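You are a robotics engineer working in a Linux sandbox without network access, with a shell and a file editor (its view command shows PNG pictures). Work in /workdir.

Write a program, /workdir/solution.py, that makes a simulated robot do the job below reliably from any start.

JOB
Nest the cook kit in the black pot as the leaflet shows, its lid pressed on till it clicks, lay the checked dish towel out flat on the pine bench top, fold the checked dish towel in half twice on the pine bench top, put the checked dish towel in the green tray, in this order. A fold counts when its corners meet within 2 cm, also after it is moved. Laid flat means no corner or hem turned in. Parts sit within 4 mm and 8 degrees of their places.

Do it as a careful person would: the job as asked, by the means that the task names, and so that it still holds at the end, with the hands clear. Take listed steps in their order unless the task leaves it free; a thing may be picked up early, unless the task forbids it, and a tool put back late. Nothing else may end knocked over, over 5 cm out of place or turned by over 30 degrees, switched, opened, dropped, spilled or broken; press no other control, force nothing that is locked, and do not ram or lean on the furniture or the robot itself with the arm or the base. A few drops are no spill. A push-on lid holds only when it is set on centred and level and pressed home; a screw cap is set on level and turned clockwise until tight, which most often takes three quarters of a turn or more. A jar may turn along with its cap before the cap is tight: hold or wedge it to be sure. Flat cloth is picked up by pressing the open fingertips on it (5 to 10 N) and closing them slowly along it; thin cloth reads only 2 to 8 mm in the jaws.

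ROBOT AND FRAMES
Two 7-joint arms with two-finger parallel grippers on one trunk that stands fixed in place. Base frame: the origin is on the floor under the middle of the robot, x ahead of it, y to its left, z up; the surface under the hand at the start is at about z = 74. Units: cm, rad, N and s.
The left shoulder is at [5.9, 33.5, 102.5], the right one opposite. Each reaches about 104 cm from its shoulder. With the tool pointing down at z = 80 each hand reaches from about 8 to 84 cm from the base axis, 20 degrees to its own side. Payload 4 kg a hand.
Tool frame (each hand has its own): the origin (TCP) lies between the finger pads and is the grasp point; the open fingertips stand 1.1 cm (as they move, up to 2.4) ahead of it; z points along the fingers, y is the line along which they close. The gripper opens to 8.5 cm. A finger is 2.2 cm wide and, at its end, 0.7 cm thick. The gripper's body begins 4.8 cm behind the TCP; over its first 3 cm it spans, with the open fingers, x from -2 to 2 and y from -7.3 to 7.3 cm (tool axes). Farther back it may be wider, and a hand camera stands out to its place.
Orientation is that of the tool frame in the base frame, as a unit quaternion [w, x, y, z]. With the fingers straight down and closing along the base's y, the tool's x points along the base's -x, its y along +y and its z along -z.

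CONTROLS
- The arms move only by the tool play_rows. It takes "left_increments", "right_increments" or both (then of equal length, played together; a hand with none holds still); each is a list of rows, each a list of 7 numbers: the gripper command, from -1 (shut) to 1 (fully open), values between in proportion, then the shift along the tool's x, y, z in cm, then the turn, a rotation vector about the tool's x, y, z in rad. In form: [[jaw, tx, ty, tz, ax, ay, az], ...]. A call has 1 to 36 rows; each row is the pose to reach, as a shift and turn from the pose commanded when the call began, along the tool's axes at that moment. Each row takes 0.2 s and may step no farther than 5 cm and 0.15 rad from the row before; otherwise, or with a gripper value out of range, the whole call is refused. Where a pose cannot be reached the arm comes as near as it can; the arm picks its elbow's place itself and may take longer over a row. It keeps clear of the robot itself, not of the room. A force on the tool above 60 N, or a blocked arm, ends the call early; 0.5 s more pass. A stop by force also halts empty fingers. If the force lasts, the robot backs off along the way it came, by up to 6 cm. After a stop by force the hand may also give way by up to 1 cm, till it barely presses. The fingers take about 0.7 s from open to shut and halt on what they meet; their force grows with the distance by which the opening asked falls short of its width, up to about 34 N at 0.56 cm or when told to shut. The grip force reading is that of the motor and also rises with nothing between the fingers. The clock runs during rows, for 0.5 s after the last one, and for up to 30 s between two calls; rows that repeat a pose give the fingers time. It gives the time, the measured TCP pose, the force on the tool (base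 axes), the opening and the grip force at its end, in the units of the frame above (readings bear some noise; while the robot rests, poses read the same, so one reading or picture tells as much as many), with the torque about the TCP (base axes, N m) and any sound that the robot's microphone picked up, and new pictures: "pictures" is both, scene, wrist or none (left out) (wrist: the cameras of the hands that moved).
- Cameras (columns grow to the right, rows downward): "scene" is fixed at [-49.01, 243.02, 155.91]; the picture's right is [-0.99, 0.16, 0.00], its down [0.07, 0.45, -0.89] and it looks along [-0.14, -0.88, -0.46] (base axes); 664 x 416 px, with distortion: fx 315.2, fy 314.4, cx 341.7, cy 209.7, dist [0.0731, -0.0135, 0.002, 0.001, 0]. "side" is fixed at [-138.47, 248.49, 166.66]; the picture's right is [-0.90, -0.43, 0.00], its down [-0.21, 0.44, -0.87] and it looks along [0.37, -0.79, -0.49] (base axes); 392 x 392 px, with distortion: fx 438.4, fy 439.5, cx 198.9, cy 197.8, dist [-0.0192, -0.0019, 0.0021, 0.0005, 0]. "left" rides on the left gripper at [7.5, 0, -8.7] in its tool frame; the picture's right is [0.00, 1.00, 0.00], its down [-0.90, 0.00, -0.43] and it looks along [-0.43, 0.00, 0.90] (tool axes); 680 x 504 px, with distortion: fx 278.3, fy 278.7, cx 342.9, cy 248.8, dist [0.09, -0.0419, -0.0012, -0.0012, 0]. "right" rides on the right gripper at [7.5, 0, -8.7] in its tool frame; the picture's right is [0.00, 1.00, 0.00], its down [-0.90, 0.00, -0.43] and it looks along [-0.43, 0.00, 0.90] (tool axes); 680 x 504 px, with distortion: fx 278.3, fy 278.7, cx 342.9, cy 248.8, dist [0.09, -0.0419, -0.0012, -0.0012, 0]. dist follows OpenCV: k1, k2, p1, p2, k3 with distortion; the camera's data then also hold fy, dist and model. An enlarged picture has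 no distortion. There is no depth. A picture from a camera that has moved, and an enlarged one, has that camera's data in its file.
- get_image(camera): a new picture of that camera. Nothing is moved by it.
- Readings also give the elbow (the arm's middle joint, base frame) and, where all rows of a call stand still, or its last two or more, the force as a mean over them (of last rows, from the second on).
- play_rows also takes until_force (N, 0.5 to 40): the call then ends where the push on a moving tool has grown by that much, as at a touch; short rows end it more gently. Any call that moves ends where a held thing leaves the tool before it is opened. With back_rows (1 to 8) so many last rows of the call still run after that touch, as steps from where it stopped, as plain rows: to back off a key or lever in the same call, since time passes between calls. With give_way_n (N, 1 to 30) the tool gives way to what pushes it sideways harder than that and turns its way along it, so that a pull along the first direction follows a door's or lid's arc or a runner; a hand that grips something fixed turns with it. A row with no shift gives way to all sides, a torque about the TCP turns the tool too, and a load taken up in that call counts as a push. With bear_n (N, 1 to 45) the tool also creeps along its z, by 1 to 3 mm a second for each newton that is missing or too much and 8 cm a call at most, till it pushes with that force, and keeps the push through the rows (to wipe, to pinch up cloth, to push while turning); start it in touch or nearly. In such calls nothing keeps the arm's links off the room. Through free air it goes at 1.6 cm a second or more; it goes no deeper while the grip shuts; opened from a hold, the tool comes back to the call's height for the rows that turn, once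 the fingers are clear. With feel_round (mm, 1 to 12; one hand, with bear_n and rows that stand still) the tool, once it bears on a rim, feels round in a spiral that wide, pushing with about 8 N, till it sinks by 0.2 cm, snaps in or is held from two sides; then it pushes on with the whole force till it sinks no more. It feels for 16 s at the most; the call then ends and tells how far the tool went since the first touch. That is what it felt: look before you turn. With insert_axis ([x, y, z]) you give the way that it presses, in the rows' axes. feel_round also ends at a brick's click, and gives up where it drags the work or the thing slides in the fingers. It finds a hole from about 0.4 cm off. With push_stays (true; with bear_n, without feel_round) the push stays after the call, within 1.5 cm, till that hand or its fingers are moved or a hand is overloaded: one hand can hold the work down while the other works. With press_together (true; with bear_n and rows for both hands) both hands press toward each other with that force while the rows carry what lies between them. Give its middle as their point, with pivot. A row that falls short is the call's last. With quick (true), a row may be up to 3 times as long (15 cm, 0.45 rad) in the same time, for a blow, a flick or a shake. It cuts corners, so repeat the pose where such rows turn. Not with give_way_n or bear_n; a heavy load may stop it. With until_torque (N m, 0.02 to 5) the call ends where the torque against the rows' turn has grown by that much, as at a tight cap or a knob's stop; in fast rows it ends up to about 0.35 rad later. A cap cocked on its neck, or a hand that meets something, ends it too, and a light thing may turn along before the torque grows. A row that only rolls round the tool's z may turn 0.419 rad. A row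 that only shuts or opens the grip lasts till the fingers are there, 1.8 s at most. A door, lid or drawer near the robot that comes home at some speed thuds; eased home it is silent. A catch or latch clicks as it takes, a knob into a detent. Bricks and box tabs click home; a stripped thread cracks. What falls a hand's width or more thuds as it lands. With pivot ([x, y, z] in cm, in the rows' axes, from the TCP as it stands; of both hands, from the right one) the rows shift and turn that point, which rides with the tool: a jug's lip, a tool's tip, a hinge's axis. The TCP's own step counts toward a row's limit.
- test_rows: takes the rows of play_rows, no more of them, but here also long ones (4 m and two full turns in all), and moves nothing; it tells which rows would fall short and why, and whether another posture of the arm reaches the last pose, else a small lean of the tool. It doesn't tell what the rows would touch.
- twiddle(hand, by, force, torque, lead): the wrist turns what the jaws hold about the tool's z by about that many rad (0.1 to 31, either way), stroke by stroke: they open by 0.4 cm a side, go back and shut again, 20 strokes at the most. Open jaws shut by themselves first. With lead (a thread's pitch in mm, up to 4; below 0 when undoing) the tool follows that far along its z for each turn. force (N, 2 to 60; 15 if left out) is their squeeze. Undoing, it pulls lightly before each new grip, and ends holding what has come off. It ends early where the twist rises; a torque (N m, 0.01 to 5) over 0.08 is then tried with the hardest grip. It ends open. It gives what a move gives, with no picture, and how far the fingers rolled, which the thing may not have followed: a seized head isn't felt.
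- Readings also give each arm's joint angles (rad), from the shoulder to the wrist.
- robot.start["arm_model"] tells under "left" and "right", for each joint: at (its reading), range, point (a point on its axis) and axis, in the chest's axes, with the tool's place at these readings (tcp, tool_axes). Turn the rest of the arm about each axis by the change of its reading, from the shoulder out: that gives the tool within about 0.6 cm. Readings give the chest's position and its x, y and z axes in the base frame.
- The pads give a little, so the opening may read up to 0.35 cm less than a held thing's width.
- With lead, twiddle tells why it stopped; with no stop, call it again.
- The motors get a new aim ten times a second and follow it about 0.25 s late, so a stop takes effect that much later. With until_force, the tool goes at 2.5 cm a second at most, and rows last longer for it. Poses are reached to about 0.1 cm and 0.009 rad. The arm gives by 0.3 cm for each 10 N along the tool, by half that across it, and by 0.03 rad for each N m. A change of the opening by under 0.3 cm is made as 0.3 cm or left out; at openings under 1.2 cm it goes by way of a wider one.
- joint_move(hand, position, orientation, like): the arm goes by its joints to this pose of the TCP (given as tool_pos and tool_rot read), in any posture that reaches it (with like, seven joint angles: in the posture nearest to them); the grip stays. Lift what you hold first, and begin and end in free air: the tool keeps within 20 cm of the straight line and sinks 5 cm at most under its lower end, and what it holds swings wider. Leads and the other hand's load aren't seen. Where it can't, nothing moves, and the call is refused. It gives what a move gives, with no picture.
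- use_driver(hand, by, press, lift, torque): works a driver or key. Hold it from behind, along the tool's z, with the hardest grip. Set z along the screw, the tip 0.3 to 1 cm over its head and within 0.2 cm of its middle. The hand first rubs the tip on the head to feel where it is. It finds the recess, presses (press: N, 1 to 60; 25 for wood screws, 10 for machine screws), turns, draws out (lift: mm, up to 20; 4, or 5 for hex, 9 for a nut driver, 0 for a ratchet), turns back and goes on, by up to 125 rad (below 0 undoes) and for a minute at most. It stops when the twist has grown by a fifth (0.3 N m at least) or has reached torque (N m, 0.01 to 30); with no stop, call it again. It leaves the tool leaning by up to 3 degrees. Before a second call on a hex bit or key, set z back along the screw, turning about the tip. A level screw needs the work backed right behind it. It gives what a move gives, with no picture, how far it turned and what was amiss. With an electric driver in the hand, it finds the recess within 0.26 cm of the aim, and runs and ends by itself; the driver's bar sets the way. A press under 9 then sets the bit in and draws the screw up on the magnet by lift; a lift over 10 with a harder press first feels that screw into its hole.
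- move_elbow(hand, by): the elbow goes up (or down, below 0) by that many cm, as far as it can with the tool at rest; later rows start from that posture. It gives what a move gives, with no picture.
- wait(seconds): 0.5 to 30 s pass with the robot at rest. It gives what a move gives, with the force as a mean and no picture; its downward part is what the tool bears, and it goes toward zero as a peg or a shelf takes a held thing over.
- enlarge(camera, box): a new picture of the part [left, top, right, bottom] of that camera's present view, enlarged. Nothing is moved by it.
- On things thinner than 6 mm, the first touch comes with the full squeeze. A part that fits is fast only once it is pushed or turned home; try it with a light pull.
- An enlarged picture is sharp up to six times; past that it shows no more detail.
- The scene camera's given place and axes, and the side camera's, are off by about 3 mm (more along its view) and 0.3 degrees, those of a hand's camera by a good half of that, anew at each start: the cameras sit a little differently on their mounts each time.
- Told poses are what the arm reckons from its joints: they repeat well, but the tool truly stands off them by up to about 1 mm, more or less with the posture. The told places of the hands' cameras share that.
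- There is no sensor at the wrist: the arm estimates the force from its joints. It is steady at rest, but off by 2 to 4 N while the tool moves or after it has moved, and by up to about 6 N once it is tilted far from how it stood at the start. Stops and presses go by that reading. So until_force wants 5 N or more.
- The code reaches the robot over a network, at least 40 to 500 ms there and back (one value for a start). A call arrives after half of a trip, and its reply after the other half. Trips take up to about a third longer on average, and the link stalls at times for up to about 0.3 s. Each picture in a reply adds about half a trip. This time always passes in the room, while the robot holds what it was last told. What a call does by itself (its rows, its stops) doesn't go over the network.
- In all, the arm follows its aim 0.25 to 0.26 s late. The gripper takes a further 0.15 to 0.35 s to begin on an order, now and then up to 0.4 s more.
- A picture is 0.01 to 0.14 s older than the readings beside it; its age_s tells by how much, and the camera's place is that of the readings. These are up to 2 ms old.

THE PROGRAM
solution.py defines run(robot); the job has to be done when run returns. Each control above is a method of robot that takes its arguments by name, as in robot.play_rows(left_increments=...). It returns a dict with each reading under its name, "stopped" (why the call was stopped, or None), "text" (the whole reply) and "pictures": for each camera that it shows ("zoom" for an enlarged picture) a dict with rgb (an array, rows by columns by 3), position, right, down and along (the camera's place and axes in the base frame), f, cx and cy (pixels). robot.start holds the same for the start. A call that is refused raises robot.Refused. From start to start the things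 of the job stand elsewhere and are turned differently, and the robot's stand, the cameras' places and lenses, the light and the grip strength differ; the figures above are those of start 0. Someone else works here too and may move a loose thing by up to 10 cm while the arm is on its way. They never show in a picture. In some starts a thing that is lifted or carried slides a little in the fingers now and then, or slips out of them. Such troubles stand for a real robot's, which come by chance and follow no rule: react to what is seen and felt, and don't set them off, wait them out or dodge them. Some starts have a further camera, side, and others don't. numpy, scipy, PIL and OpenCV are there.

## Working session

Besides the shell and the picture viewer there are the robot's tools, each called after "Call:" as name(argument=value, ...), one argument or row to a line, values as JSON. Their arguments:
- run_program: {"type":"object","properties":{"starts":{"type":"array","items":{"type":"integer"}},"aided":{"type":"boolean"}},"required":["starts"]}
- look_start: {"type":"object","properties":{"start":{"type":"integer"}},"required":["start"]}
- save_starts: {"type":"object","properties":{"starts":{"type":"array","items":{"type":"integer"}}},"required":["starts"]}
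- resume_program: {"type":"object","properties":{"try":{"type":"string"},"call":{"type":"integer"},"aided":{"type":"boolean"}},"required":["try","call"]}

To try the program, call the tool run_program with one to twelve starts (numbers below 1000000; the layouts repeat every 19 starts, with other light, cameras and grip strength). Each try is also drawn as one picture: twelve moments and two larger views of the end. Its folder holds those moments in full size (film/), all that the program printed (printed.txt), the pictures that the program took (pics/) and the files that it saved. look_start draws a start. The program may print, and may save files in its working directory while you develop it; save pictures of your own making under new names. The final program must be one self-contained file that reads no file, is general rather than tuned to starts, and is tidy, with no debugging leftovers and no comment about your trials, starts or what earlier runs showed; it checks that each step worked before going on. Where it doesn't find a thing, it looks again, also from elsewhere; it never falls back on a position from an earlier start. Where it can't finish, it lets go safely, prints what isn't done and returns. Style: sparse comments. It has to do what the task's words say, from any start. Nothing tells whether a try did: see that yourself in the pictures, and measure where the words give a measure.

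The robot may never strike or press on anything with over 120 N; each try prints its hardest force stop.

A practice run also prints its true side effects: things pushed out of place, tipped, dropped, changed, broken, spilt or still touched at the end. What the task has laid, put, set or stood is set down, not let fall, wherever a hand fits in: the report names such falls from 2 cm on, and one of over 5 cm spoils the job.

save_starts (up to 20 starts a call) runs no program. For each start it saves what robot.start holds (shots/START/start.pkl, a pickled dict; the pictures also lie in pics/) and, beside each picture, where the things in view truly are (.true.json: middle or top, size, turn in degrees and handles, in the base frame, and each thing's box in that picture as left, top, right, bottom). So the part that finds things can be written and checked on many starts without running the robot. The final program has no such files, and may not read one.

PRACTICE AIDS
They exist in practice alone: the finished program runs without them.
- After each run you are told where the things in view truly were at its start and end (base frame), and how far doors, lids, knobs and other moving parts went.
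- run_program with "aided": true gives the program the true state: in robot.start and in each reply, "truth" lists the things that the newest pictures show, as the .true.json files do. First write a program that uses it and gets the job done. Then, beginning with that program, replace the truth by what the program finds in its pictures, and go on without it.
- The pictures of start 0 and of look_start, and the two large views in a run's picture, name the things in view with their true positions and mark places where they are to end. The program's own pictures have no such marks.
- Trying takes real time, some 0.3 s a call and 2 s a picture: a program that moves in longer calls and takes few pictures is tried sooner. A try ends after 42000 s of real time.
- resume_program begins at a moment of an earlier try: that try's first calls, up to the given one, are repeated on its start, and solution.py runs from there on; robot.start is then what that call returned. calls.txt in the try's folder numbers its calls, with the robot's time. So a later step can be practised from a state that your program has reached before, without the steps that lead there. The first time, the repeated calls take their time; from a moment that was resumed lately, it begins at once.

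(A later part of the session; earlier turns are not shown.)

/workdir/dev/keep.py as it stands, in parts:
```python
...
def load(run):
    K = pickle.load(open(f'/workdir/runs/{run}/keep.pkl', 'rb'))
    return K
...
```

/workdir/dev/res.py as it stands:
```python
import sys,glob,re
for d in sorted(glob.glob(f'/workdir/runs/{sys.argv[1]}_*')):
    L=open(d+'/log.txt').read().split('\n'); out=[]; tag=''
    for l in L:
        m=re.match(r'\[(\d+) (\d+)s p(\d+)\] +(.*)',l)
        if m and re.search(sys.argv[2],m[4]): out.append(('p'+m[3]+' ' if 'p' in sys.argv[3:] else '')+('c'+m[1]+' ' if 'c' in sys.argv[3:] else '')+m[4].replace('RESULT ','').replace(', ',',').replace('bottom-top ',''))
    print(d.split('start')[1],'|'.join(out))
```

```bash
cd /workdir && python3 dev/res.py 038 "lay [01] .* top|UPSET|span|sees" | cut -c1-700; python3 - <<'E'
import pickle,glob
m=pickle.load(open(glob.glob('/workdir/shots/*/start.pkl')[0],'rb'))['arm_model']['right']
print(m if len(str(m))<1500 else str(m)[:1500])
E
```

```text
100 sees [2.0,1.0] 2|span 49.75|lay 1 1 back 0.97 top 1.3 42.8 34.3 42.8 33.7|sees [9.0,11.0] 99|lay 1 1.00 back 0.98 top 1.1 43.2 34.9 42.9 34.4|sees [9.0,11.0] 99|sees [9.0,5.0] 45|sees [4.0,7.0] 25|span 38.37|UPSET out of reach|sees [4.0,3.0] 8|span 38.87|UPSET out of reach|sees [4.0,2.0] 6|span 49.75|lay 1 1 toe 0.81 top 2.2 42.8 35.0 42.8 21.2|sees [9.0,11.0] 80|UPSET stopped in row 18 (right hand): the held thing left the tool; the commanded pose is now the measured one|sees [3.0,2.0] 5|span 45.46|lay 1 1 plain 0.82 top 2.2 34.7 35.4 43.3 20.6|sees [9.0,11.0] 81
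101 sees [3.0,3.0] 6|span 49.31|lay 0 1 plain 0.98 top 1.0 43.3 35.1 42.6 34.9|sees [9.0,11.0] 99|sees [9.0,5.0] 45|sees [5.0,6.0] 24|span 42.04|UPSET out of reach|sees [2.0,5.0] 9|span 39.14|UPSET out of reach|sees [4.0,4.0] 10|span 43.51|UPSET out of reach|sees [4.0,5.0] 14|span 43.73|UPSET out of reach|sees [4.0,5.0] 10|span 49.69|lay 1 1 toe 0.94 top 1.9 42.9 30.7 40.2 34.8|sees [9.0,11.0] 94|lay 0 1.00 toe 0.96 top 1.6 43.1 34.9 42.1 34.5|sees [9.0,11.0] 99|sees [9.0,5.0] 45|sees [4.0,6.0] 22
102 sees [2.0,1.0] 2|span 49.63|lay 1 1 plain 1.00 top 0.9 43.4 34.7 42.5 35.1|sees [9.0,11.0] 99|UPSET out of reach|sees [6.0,3.0] 10|span 42.01|UPSET out of reach|sees [5.0,8.0] 26|span 47.16|UPSET out of reach|sees [6.0,3.0] 9|span 42.57|UPSET out of reach|sees [6.0,7.0] 19|span 43.65|UPSET out of reach|sees [5.0,6.0] 12|span 45.51|UPSET out of reach|sees [3.0,2.0] 5|span 47.09|UPSET out of reach|sees [5.0,5.0] 15
103 sees [2.0,2.0] 3|UPSET None|sees [1.0,3.0] 3|UPSET not in view|sees [2.0,2.0] 4|UPSET not in view|sees [4.0,6.0] 16|UPSET not in view|sees [3.0,3.0] 5|span 44.69|UPSET out of reach|sees [6.0,8.0] 24|span 41.83|UPSET out of reach|sees [5.0,5.0] 16|span 49.62|lay 1 1 plain 0.40 top 3.2 41.0 27.9 20.4 27.3|sees [7.0,9.0] 29
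104 sees [2.0,1.0] 2|span 41.66|UPSET out of reach|sees [4.0,4.0] 9|span 49.62|lay 1 1 toe 0.44 top 2.7 42.8 29.6 29.4 31.3|sees [7.0,9.0] 30|span 34.63|UPSET out of reach|sees [4.0,4.0] 9|span 38.31|UPSET out of reach|sees [4.0,3.0] 11|span 40.86|UPSET out of reach|sees [3.0,7.0] 13|span 40.93|UPSET out of reach|sees [4.0,4.0] 11|span 49.74|lay 0 1 toe 0.80 top 2.6 41.8 34.4 43.1 17.2|sees [8.0,11.0] 71
105 sees [4.0,2.0] 5|span 49.22|lay 1 1 plain 0.46 top 3.1 27.0 27.2 40.0 34.7|sees [7.0,9.0] 29|span 49.79|lay 1 1 toe 0.46 top 2.1 40.6 31.5 29.3 33.7|sees [8.0,10.0] 33|span 49.71|lay 1 1 toe 0.46 top 2.8 40.7 30.6 29.8 32.8|sees [7.0,8.0] 29|span 49.66|lay 1 1 toe 0.47 top 2.4 41.3 30.1 30.7 28.5|sees [8.0,9.0] 30|span 32.05|UPSET out of reach|sees [3.0,4.0] 9|span 44.00|UPSET out of reach|sees [2.0,2.0] 4|span 49.79|lay 1 1 plain 0.55 top 2.5 40.3 27.0 38.4 32.4|sees [7.0,9.0] 34
106 sees [2.0,1.0] 2|span 49.68|UPSET None|sees [3.0,3.0] 6|span 49.59|lay 1 1 plain 0.48 top 2.5 42.7 33.4 29.9 34.7|sees [7.0,9.0] 34|span 34.64|UPSET out of reach|sees [2.0,3.0] 4|span 38.48|UPSET out of reach|sees [6.0,7.0] 15|span 45.41|lay 1 1 back 0.97 top 1.3 43.1 33.3 43.0 34.3|sees [9.0,11.0] 99|sees [9.0,5.0] 45|sees [4.0,8.0] 27|span 49.19|UPSET None|sees [1.0,2.0] 2|UPSET not in view|sees [2.0,2.0] 3
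107 sees [3.0,3.0] 5|span 49.52|lay 1 1 toe 0.94 top 1.9 42.8 31.3 43.3 35.5|sees [9.0,11.0] 97|lay 0 1.00 plain 0.98 top 0.7 43.3 34.8 43.2 34.8|sees [9.0,11.0] 99|sees [9.0,5.0] 45|sees [4.0,6.0] 21|span 41.35|UPSET out of reach|sees [5.0,5.0] 13|span 43.69|UPSET out of reach|sees [5.0,8.0] 24|span 48.99|lay 0 1 plain 0.97 top 1.4 42.8 34.2 43.0 34.7|sees [9.0,11.0] 99|sees [9.0,5.0] 45|sees [4.0,6.0] 21|span 49.69|lay 1 1 back 0.48 top 2.9 26.8 19.0 40.6 33.7|sees [5.0,8.0] 23|span 49.77|lay 1 1 toe 0.44 top 2.6 40.1 29.8 30.5 32.7|sees [8.0,9.0] 34
108 sees [2.0,2.0] 3|span 49.72|lay 1 1 plain 0.98 top 0.6 42.9 35.1 42.5 35.4|sees [9.0,11.0] 99|sees [9.0,5.0] 45|sees [4.0,6.0] 22|UPSET stopped in row 12 (left hand): the held thing left the tool; the commanded pose is now the measured one|sees [3.0,2.0] 6|span 49.69|lay 0 1 toe 0.89 top 2.4 41.4 26.2 41.9 34.1|sees [9.0,11.0] 89|lay 1 1.00 back 0.97 top 1.2 43.0 34.2 42.5 34.6|sees [9.0,11.0] 99|sees [9.0,5.0] 45|sees [4.0,6.0] 22|span 44.75|UPSET out of reach|sees [3.0,5.0] 11|span 41.72|UPSET out of reach|sees [4.0,4.0] 10|span 43.91|UPSET out of reach|sees [3.0,3.0] 6
109 sees [1.0,3.0] 3|span 49.60|UPSET None|sees [3.0,2.0] 6|span 42.62|UPSET out of reach|sees [4.0,2.0] 5|span 43.96|UPSET out of reach|sees [7.0,7.0] 31|span 27.76|UPSET out of reach|sees [3.0,2.0] 4|span 36.42|UPSET out of reach|sees [3.0,2.0] 4|span 49.70|lay 1 1 back 0.47 top 2.0 28.2 31.8 42.0 32.7|sees [8.0,10.0] 37|span 49.73|lay 1 1 toe 0.48 top 2.6 28.0 33.4 42.9 33.2|sees [6.0,9.0] 32
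110 sees [3.0,4.0] 6|span 49.42|lay 1 1 toe 0.57 top 2.8 35.2 25.2 43.0 34.9|sees [6.0,9.0] 30|span 49.67|lay 0 1 plain 0.86 top 2.4 39.9 33.3 39.8 35.3|sees [9.0,11.0] 79|lay 0 -1.00 back 0.88 top 3.5 36.7 34.7 39.1 35.2|sees [9.0,11.0] 83|lay 1 1.00 toe 0.97 top 1.9 43.6 33.3 39.8 35.2|sees [9.0,11.0] 97|span 49.66|lay 1 1 back 0.98 top 1.3 43.3 33.8 41.1 35.2|sees [9.0,11.0] 99|UPSET out of reach|sees [2.0,3.0] 4|UPSET not in view|sees [5.0,4.0] 13|span 34.95|UPSET out of reach|sees [3.0,4.0] 9
111 sees [3.0,2.0] 4|span 49.29|UPSET stopped in row 18 (left hand): the held thing left the tool; the commanded pose is now the measured one|sees [3.0,3.0] 7|span 44.48|UPSET out of reach|sees [5.0,6.0] 15|span 42.80|UPSET out of reach|sees [5.0,5.0] 14|UPSET stopped in row 16 (left hand): the held thing left the tool; the commanded pose is now the measured one|sees [3.0,2.0] 4|span 49.47|UPSET stopped in row 9 (left hand): the held thing left the tool; the commanded pose is now the measured one|sees [4.0,4.0] 7|span 44.74|UPSET out of reach|sees [2.0,2.0] 3|span 42.53|UPSET out of reach|sees [4.0,4.0] 7
{'at': [0.69359, 0.31276, -0.09058, 1.47725, 0.02845, 1.35158, 2.35619], 'range': [[-3.05433, 3.05433], [-2.19911, 2.19911], [-3.05433, 3.05433], [0.03491, 2.53073], [-3.05433, 3.05433], [-2.04204, 2.04204], [-3.05433, 3.05433]], 'point': [[6.0, -33.0, -12.84], [6.34, -33.41, 0.0], [11.73, -29.76, 20.02], [16.26, -25.17, 40.05], [30.19, -10.32, 35.56], [37.49, -2.99, 33.27], [37.49, -2.97, 16.53]], 'axis': [[0.0, 0.0, 1.0], [-0.6393, 0.7689, 0.0], [-0.2366, -0.1967, -0.9515], [-0.7028, 0.7108, 0.0278], [-0.69, -0.6907, 0.2162], [-0.7075, 0.7067, 0.0], [-0.0009, -0.0008, 1.0]], 'slides': [False, False, False, False, False, False, False], 'tcp': [37.51, -2.95, 2.32], 'tool_axes':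 [[-1.0, -0.0006, -0.0009], [-0.0006, 1.0, 0.0008], [0.0009, 0.0008, -1.0]]}
```

```bash
cd /workdir && wc -l src/*.py dev/*.py && cat src/g_towel.py
```

```text
   289 src/a_core.py
   125 src/b_see.py
   352 src/c_kit.py
   156 src/d_cloth.py
   139 src/e_hands.py
   114 src/f_bench.py
   372 src/g_towel.py
   241 dev/a_core_old.py
    32 dev/base0.py
   133 dev/dbg.py
    17 dev/keep.py
    13 dev/kitdata.py
     6 dev/lib.py
    64 dev/mock.py
    15 dev/mont.py
     7 dev/pics.py
     8 dev/raw.py
     7 dev/res.py
    30 dev/see.py
    19 dev/shear.py
     9 dev/t.py
    38 dev/t_c1.py
    31 dev/t_c2.py
     7 dev/t_c3.py
    23 dev/t_c4.py
    23 dev/t_c5.py
    35 dev/t_c6.py
    26 dev/t_c7.py
    13 dev/t_c8.py
    19 dev/t_e1.py
    20 dev/t_e2.py
    36 dev/t_e3.py
    25 dev/t_e4.py
    14 dev/t_e5.py
    14 dev/t_f2.py
    30 dev/t_f3.py
    10 dev/t_kit.py
    21 dev/t_pinch.py
    19 dev/t_s1.py
    21 dev/t_s2.py
    24 dev/t_s3.py
    13 dev/t_s4.py
    28 dev/t_s5.py
    13 dev/t_s6.py
    24 dev/tops.py
     6 dev/truth.py
   159 dev/xlib.py
     7 dev/zooms.py
  2847 total


# ---------------------------------------------------------------- the towel

# A pinch: where, the way its ridge runs, the opening, the hand's places and turns later on
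# (None: the camera points against the ridge's way), how far it may turn to fit, and its lean along the ridge.
Pinch = namedtuple('Pinch', 'place ridge gap stations slack lean', defaults=[(), 0.7, 0.0])


class Towel:
    INSET = 3.0

    def __init__(self, arms, bench):
        self.arms, self.bench, self.fingers = arms, bench, Fingers(arms)
        self.place = bench.place
        self.random = np.random.default_rng(0)
        self.calibrated = False
        self.layers = 1
        self.obstacles = [(bench.pot, LID.radius, BOARD + LID.seat + 1.0), (bench.pot, 1.5, BOARD + 10.0)]

    # ------------------------------------------------------------ looking

    def cloth(self, hand, view, around=None):
        low, high = (self.place(-4, LANE + 10), self.place(56, -6)) if around is None else (around - 9, around + 9)
        return Cloth(view, self.bench.pine.setdefault(hand, pine_colour(view)), low, high, self.arms.width(hand),
                     BENCH + 0.25 * self.layers)

    def park(self):
        self.arms.travel('left', within_reach('left', Pose(at(self.place(14, -18), 104), 2.4, OPEN)), 96)

    def look(self, target=None, height=130):
        """The towel from above, with both hands free."""
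        self.park()
        target = self.place(25, 24) if target is None else target
        cloth = self.cloth('right', self.bench.look('right', target, height))
        towel(TAG[0])
        return cloth

    def calibrate(self, hand, place):
        """Find a camera's mounting error from two opposite views of the flat towel."""
        views = []
        for turn in (-np.pi / 2, np.pi / 2):
            self.arms.travel(hand, within_reach(hand, Pose(at(place, BENCH + 11), easy_yaw(hand, place) + turn, OPEN)), 85)
            views.append(self.cloth(hand, self.arms.look(hand), place))
        shift = views[1].shift_from(views[0], place)
        if shift is not None and norm(shift) < 1.2:
            self.arms.mount[hand] -= self.arms.matrix(hand).T @ at(shift / 2, 0)

    def in_lane(self, places, margin=2.5):
        out, right = (np.asarray(places) - self.place(0, 0)).T * vec(1, -1).reshape(2, *[1] * (np.ndim(places) - 1))
        return (out > margin - 0.5) & (out < 50 - margin) & (right > margin) & (right < LANE - margin)

    # ------------------------------------------------------------ taking hold

    def pose_for(self, hand, pinch):
        yaw = pinch.ridge
        if pinch.stations is not None:
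            yaw = least_twisted(hand, yaw, [(pinch.place, 0.0), *pinch.stations])
        lean = pinch.lean * np.cos(yaw - pinch.ridge)
        return pinch_pose(hand, pinch.place, yaw, pinch.gap, self.obstacles, pinch.slack, lean)

    def poses_for(self, pinches):
        poses = {hand: self.pose_for(hand, pinch) for hand, pinch in pinches.items()}
        if any(pose is None for pose in poses.values()):
            raise Upset('out of reach')
        return poses

    def take(self, cloth, pinches, flat=True, anchor=(0.0, 0.0)):
        """Pinch the cloth as it was seen; raises Upset if it has moved meanwhile or will not be held."""
        arms, poses = self.arms, self.poses_for(pinches)
        arms.both(*[{hand: within_reach(hand, pose.shifted(z=rise)) for hand, pose in poses.items()} for rise in (16, 8)])
        for hand, pinch in pinches.items():
            near = self.cloth(hand, arms.look(hand), pinch.place)
            shift = near.shift_from(cloth, pinch.place) if flat else np.zeros(2)
            if shift is None or near.grid.read(widened(near.grid, near.mask, 1.5), pinch.place[None])[0] < 0.5:
                raise Upset('moved')
            poses[hand] = poses[hand].shifted(*shift)
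        aimed(poses)
        for attempt in range(3):
            for hand in self.fingers.pinch(poses, 9 + attempt, anchor):
                del poses[hand]
            if not poses:
                return
            gap = max(pose.gap for pose in poses.values())
            self.fingers.spread(list(poses), gap)
            poses = {hand: pose.but(gap=gap + 0.6) for hand, pose in poses.items()}
        raise Upset('missed')

    def corner_pinch(self, corner, stations=()):
        inward = unit(corner.hems[0] + corner.hems[1])
        return Pinch(corner.tip + self.INSET * inward, angle_of(inward), 4.0, stations)

    def tip_pinch(self, cloth, outward, stations=()):
        """A pinch at the cloth's farthest tip this way."""
        points = cloth.points[self.in_lane(cloth.points, 1.0)]
        if len(points) < 200:
            raise Upset('not in view')
        tip = points[np.argmax(points @ outward)]
        inward = unit(points[np.linalg.norm(points - tip, axis=1) < 7].mean(0) - tip)
        return Pinch(tip + 2.6 * inward, angle_of(inward), 5.0, stations)

    def put_down(self):
        """Lay whatever is still held in the lane, and free both hands."""
        arms, fingers = self.arms, self.fingers
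        holders = [hand for hand in HANDS if fingers.holding(hand)]
        if holders and max(fingers.tip(hand)[2] for hand in holders) < BENCH + 2:
            fingers.spread(holders, 4.0)
            holders = []
        for hand in HANDS:
            if hand not in holders[-1:]:
                arms.jaws([hand], [OPEN])
                arms.travel(hand, within_reach(hand, Pose(at(self.place(18, 26 - 44 * SIDE[hand]), 108), np.pi, OPEN)), 96)
        for hand in holders[-1:]:
            start, end = self.place(24, 26 + 10 * SIDE[hand]), self.place(18, 26 - 16 * SIDE[hand])
            yaw = arms.pose(hand).yaw
            tips = at(fingers.tip(hand), 116), at(start, 122), at(end, BENCH + 8), at(end, BENCH + 2)
            for tip in tips:
                arms.move(hand, tip_pose(hand, tip, yaw, 0.0))
            arms.jaws([hand], [5.0] * 2)
            fingers.withdraw([hand], 14)

    # ------------------------------------------------------------ laying it flat

    def hand_over(self, holder):
        """Trail the hanging towel across the bench, take its last tip with the other hand, and stretch it."""
        arms, fingers, side = self.arms, self.fingers, SIDE[holder]
        other = HANDS[holder == 'left']
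        arms.travel(other, within_reach(other, Pose(at(self.place(22, 24 + 40 * side), 112), np.pi, OPEN)), 96)
        start, end = self.place(15, 24 + 8 * side), self.place(15, 23 - 39 * side)
        turn = wrap(np.pi / 2 - arms.pose(holder).yaw, 0.0, np.pi)
        if twist(holder, end, arms.pose(holder).yaw + turn) > 2.5:
            turn = 0.0
        fingers.lead(holder, at(fingers.tip(holder) * 0.5 + at(start, 0) * 0.5, 108), at(start, 127), turn=turn)
        arms.pause(0.8)
        fingers.lead(holder, at((start + end) / 2, 103), at(end, 96), step=2.5)
        TAG[0] = 'tip'
        cloth = self.cloth(other, self.bench.look(other, self.place(16, 26), 108))
        towel('tip')
        self.take(cloth, {other: self.tip_pinch(cloth, vec(0, -side))}, flat=False)
        fingers.carry(Line(at(self.place(20, 25.5), 108), np.pi / 2, 27.0))
        return fingers.stretch(norm(SIZE) - 6.5)

    def shake_out(self, cloth):
        """From any heap: get two opposite corners, then two neighbouring ones, and lay the towel by those."""
        arms, fingers = self.arms, self.fingers
        corners = [corner for corner in cloth.corners() if self.in_lane(corner.tip) and corner.flaw < 0.15]
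        pinches = [self.corner_pinch(corner) for corner in corners]
        pinches += [self.tip_pinch(cloth, heading(angle)) for angle in np.pi / 2 + self.random.normal(0, 0.4) + np.arange(6)]
        pinches = [pinch for pinch in pinches if self.pose_for('left', pinch) is not None]
        if not pinches:
            raise Upset('out of reach')
        arms.travel('right', within_reach('right', Pose(at(self.place(22, 64), 112), np.pi, OPEN)), 96)
        self.take(cloth, {'left': pinches[0]}, flat=False)
        for holder in ('left', 'right', 'left'):
            span = self.hand_over(holder)
            log('span', span); towel('stretched')
            if span > 45:
                break
            fingers.carry(fingers.line()._replace(span=26.0))
            arms.jaws([holder], [5.0] * 2)
        else:
            raise Upset('tangled')
        fingers.carry(Line(at(self.place(40, 25.5), 107), np.pi / 2, span - 0.5))
        arms.pause(0.8)
        fingers.carry(*[Line(at(self.place(out, 25.5), z), np.pi / 2, span - 0.5) for out, z in ((22, 87), (7, 79))], step=2.5)
        arms.jaws(['left'], [5.0] * 2)
        fingers.withdraw(['left'], 14)
        TAG[0] = 'tips'
        cloth = self.cloth('left', self.bench.look('left', self.place(26, 24), 112))
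        towel('tips')
        held, stations = fingers.tip('right')[:2], [(self.place(0, 6), 0.7), (self.place(36, 6), 0.7)]
        corners = [corner for corner in cloth.corners() if corner.tip[0] > held[0] + 12 and self.in_lane(corner.tip)]
        log('  tips', [c.flaw for c in corners])
        if corners:
            corner = min(corners, key=lambda c: c.flaw - 0.004 * norm(c.tip - held))
            pinch, hem = self.corner_pinch(corner, stations), np.argmax(np.array(corner.hems) @ (held - corner.tip))
        else:
            pinch = self.tip_pinch(cloth, vec(1, 0.2), stations)
            hem = int(norm(pinch.place - held) > 35)
        self.take(cloth, {'left': pinch}, flat=bool(corners))
        self.lay(hem, 1)

    def lay(self, hem, way):
        """Hang the towel from the held hem and draw it onto the bench, away from the robot (way 1) or toward it."""
        fingers = self.fingers
        right, depth = 5.3 + SIZE[hem] / 2, SIZE[1 - hem]

        def line(out, rise, span, toe=0.0):
            return Line(at(self.place(out, right), BENCH + rise), np.pi / 2, span, toe * way)

        fingers.carry(line(24, depth - 6, min(fingers.line().span, SIZE[hem] - 9)))
        span = fingers.stretch(SIZE[hem] - 6.3)
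        style = pick('style', ['plain', 'toe', 'back'])
        log('  lay', hem, way, span, style)
        if way > 0:
            end = depth + 1 - 4.0 * (hem == 0)
            fingers.carry(line(12, depth + 2, span), line(-4, depth + 2, span), line(-4, depth - 7, span))
        else:
            end = 6.0
            fingers.carry(line(36, depth + 2, span), line(48, depth + 1, span))
            self.arms.pause(1.0)
        toe = 0.3 * (style == 'toe')
        if style == 'back':
            fingers.carry(line(end - 9 * way, 8, span), line(end + 0.5 * way, 3.5, span), line(end - 1.2 * way, 0.6, span + 0.3), step=2.0)
        else:
            fingers.carry(line(end - 11 * way, 8, span, toe), line(end - 2 * way, 2, span, toe), line(end, 0.6, span + 0.3, toe), step=2.0)
        fingers.spread(HANDS, 4.3, {hand: ((2.5 + 0.8 * (style == 'back')) * way, 2.2 * SIDE[hand]) for hand in HANDS})
        laid(hem, way, style)

    def best_hem(self, corners):
        """The two neighbouring corners to lay the towel by: (hem, way, pinches), or None."""
        options = []
        for a, b in permutations(corners, 2):
            for hem in (0, 1):
                along, length = unit(b.tip - a.tip), norm(b.tip - a.tip)
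                inward = a.hems[1 - hem] + b.hems[1 - hem]
                if min(a.hems[hem] @ along, -b.hems[hem] @ along) < 0.8 or norm(inward) < 1.4 \
                        or not 0.72 < length / SIZE[hem] < 1.06:
                    continue
                way, turn = np.sign(across(along) @ -inward), wrap(np.pi / 2 - angle_of(-along))
                stations = [(self.place(out, 6), turn) for out in (0, 40)], [(self.place(out, 38), turn) for out in (0, 40)]
                pinches = {hand: self.corner_pinch(*pair) for hand, pair in zip(HANDS, zip((a, b), stations))}
                if abs(turn) < (2.0 if way > 0 else 1.0) and all(
                        self.in_lane(pinch.place, 2.0) and self.pose_for(hand, pinch) for hand, pinch in pinches.items()):
                    cost = a.flaw + b.flaw + 0.03 * abs(turn) + 0.25 * (way < 0) - 0.03 * hem + self.random.normal(0, 0.02)
                    options.append((cost, hem, way, pinches))
        return min(options, key=lambda option: option[0])[1:] if options else None

    def lies_flat(self, cloth, lattice, tries):
        if lattice.shape[:2] != tuple(CHECKS):
            return False
        flaws = [corner.flaw for corner in sheet_corners(lattice, cloth.corners())]
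        faults = np.isnan(lattice[..., 0]).sum() + 2 * cloth.short_stubs(lattice)
        log('  faults', faults, cloth.short_stubs(lattice), flaws)
        return faults <= 3 and max(flaws) < min(0.16 + 0.01 * tries, 0.23)

    def lay_out(self, cloth, lattice, tries):
        corners = cloth.corners()
        if lattice.shape[:2] == tuple(CHECKS):
            corners = sheet_corners(lattice, corners)
        choice = self.best_hem(corners) if tries % 5 < 4 and np.isfinite(lattice[..., 0]).sum() > 50 else None
        if choice:
            self.take(cloth, choice[2])
            self.lay(*choice[:2])
        else:
            self.shake_out(cloth)

    @staticmethod
    def diagonals(lattice):
        """The ends of the shorter diagonal of the flat towel, and by how much it is shorter."""
        ends = [sheet_fit(lattice, cell * (CHECKS - 1))[0] for cell in np.array([(0, 0), (1, 1), (0, 1), (1, 0)])]
        short, long = sorted((ends[:2], ends[2:]), key=lambda pair: norm(pair[0] - pair[1]))
        return short, norm(long[0] - long[1]) - norm(short[0] - short[1])

    def pull_square(self, lattice):
        """Stroke the skewed towel outward along its shorter diagonal."""
        arms = self.arms
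        ends, lack = self.diagonals(lattice)
        ends = dict(zip(HANDS, sorted(ends, key=lambda end: -end[1])))
        way = unit(ends['left'] - ends['right'])
        poses = self.poses_for({hand: Pinch(ends[hand] - 2.7 * SIDE[hand] * way, angle_of(way), 2.0, (), 1.2) for hand in HANDS})
        arms.both({hand: within_reach(hand, pose.shifted(z=16)) for hand, pose in poses.items()})
        self.fingers.press(poses, 3)
        arms.both({hand: arms.pose(hand).shifted(*SIDE[hand] * way * (0.8 + 0.45 * lack)) for hand in HANDS}, step=0.3, bear_n=3)
        self.fingers.withdraw(HANDS)

    # ------------------------------------------------------------ folding

    def take_crease(self, cloth, ends, gap, anchor=(0.0, 0.0)):
        """Pinch the two ends of a line, both ridges along it."""
        left, right = sorted(ends, key=lambda end: -end @ heading(0.75 * np.pi))
        ridge, span = angle_of(left - right), norm(left - right)
        self.take(cloth, {hand: Pinch(end, ridge, gap, None, 0.15, float(self.fingers.splay(hand, 0.0, span)[0]))
                          for hand, end in zip(HANDS, (left, right))}, anchor=anchor)

    def draw_on(self, y, depth, edge, end):
        """Lift the held crease, and draw what hangs from it over an edge (x, z) until it lies at the end (x, z)."""
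        arms, fingers = self.arms, self.fingers
        here = fingers.line()
        closeups(arms)

        def line(x, z):
            return Line(vec(x, y, z), np.pi / 2, here.span)

        high = edge[1] + depth + 2
        lifted = here._replace(middle=at(here.middle, high))
        fingers.carry(lifted, line(edge[0] + 12, high), line(edge[0] - 3, high), step=2.5)
        arms.pause(0.8)
        folds('hang')
        fingers.carry(line(edge[0] - 3, high - 7), line(end[0] - 7, edge[1] + 4), line(end[0] - 1, end[1] + 1.5),
                      line(end[0], end[1] + 0.8), step=1.5)
        folds('laid')
        arms.jaws(HANDS, [2.0] * 2)
        arms.both({hand: arms.pose(hand).shifted(x=2.6) for hand in HANDS}, step=0.7)
        fingers.withdraw(HANDS)

    def fold(self, cloth, ends, gap, y, depth):
        """Fold along the line between the ends."""
        self.take_crease(cloth, ends, gap)
        self.draw_on(y, depth, (self.bench.edge, BENCH), (self.bench.edge + depth + 6, BENCH))

    def fold_first(self, cloth, lattice):
        TAG[0] = 'fold1'
        ends = [sheet_fit(lattice, (column, 5))[0] for column in (0, 8)]
        if not self.calibrated:
            self.calibrated = True
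            for hand in HANDS[::-1]:
                self.calibrate(hand, self.place(18, 26 - 12 * SIDE[hand]))
                self.fingers.withdraw([hand], 12)
                self.arms.travel(hand, within_reach(hand, Pose(at(self.place(18, 26 - 26 * SIDE[hand]), 100), np.pi, OPEN)), 96)
            log('mounts', self.arms.mount['left'], self.arms.mount['right'])
        self.fold(cloth, ends, pick('gap1', [4.0, 4.8]), min(self.bench.board - 24, -14), SIZE[1] / 2)
        self.layers = 2

    def fold_second(self, cloth, lattice):
        TAG[0] = 'fold2'
        if lattice[4, -1, 0] < lattice[4, 0, 0]:
            lattice = lattice[:, ::-1]
        ends = [sheet_fit(lattice, (4, row))[0] for row in (0.05, 4.45)]
        self.fold(cloth, ends, pick('gap2', [5.0, 6.0]), min(self.bench.board - 14.5, -6), SIZE[0] / 2)
        self.layers = 4

    def halved(self, cloth, lattice):
        folds('fold1'); log('  outline', cloth.outline()[2])
        return lattice.shape[0] == 9 and lattice.shape[1] in (5, 6)

    def quartered(self, cloth):
        folds('fold2'); log('  outline', cloth.outline()[2])
        return abs(cloth.outline()[2] - SIZE / 2).max() < 4

    # ------------------------------------------------------------ into the tray

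    def stow(self, cloth):
        TAG[0] = 'stow'
        middle, onward, (depth, width) = cloth.outline()
        tray = self.bench.tray
        gap, inset, hold = pick('stow', [(4.0, 1.2, 1.0), (5.0, 1.8, 1.0), (4.0, 1.4, 0.0)])
        crease = middle + onward * (depth / 2 - inset)
        ends = [crease + side * across(onward) * (width / 2 - 2.2) for side in (1, -1)]
        self.take_crease(cloth, ends, gap, -onward * hold)
        self.draw_on(tray.centre[1], depth, (tray.centre[0] - TRAY_SIDE / 2, TRAY_RIM), (tray.centre[0] + 7.0, TRAY_FLOOR))

    def run(self):
        self.park()
        self.bench.bring_tray(LANE)
        tries = 0
        for _ in range(40):
            TAG[0] = 'state'
            cloth = self.look() if self.layers == 1 else self.look(self.place(18, 22), 118)
            lattice = cloth.lattice()
            log('  sees', lattice.shape[:2], np.isfinite(lattice[..., 0]).sum())
            try:
                if self.layers == 4 and self.quartered(cloth):
                    self.bench.bring_tray(self.bench.board - cloth.points[:, 1].min() + 3.5)
                    self.stow(self.look(cloth.outline()[0], 112))
                    self.look(self.bench.tray.centre, 112); folds('stowed')
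                    self.bench.return_tray()
                    self.look(self.bench.tray.centre, 112); folds('final')
                    return
                elif self.layers == 2 and self.halved(cloth, lattice):
                    self.fold_second(cloth, lattice)
                elif self.lies_flat(cloth, lattice, tries):
                    self.fold_first(cloth, lattice)
                else:
                    self.layers = 1
                    tries += 1
                    if tries > 7: break
                    self.lay_out(cloth, lattice, tries - 1)
            except Upset as upset:
                log('UPSET', upset)
                self.put_down()
        raise Failed('the towel is not folded')
```

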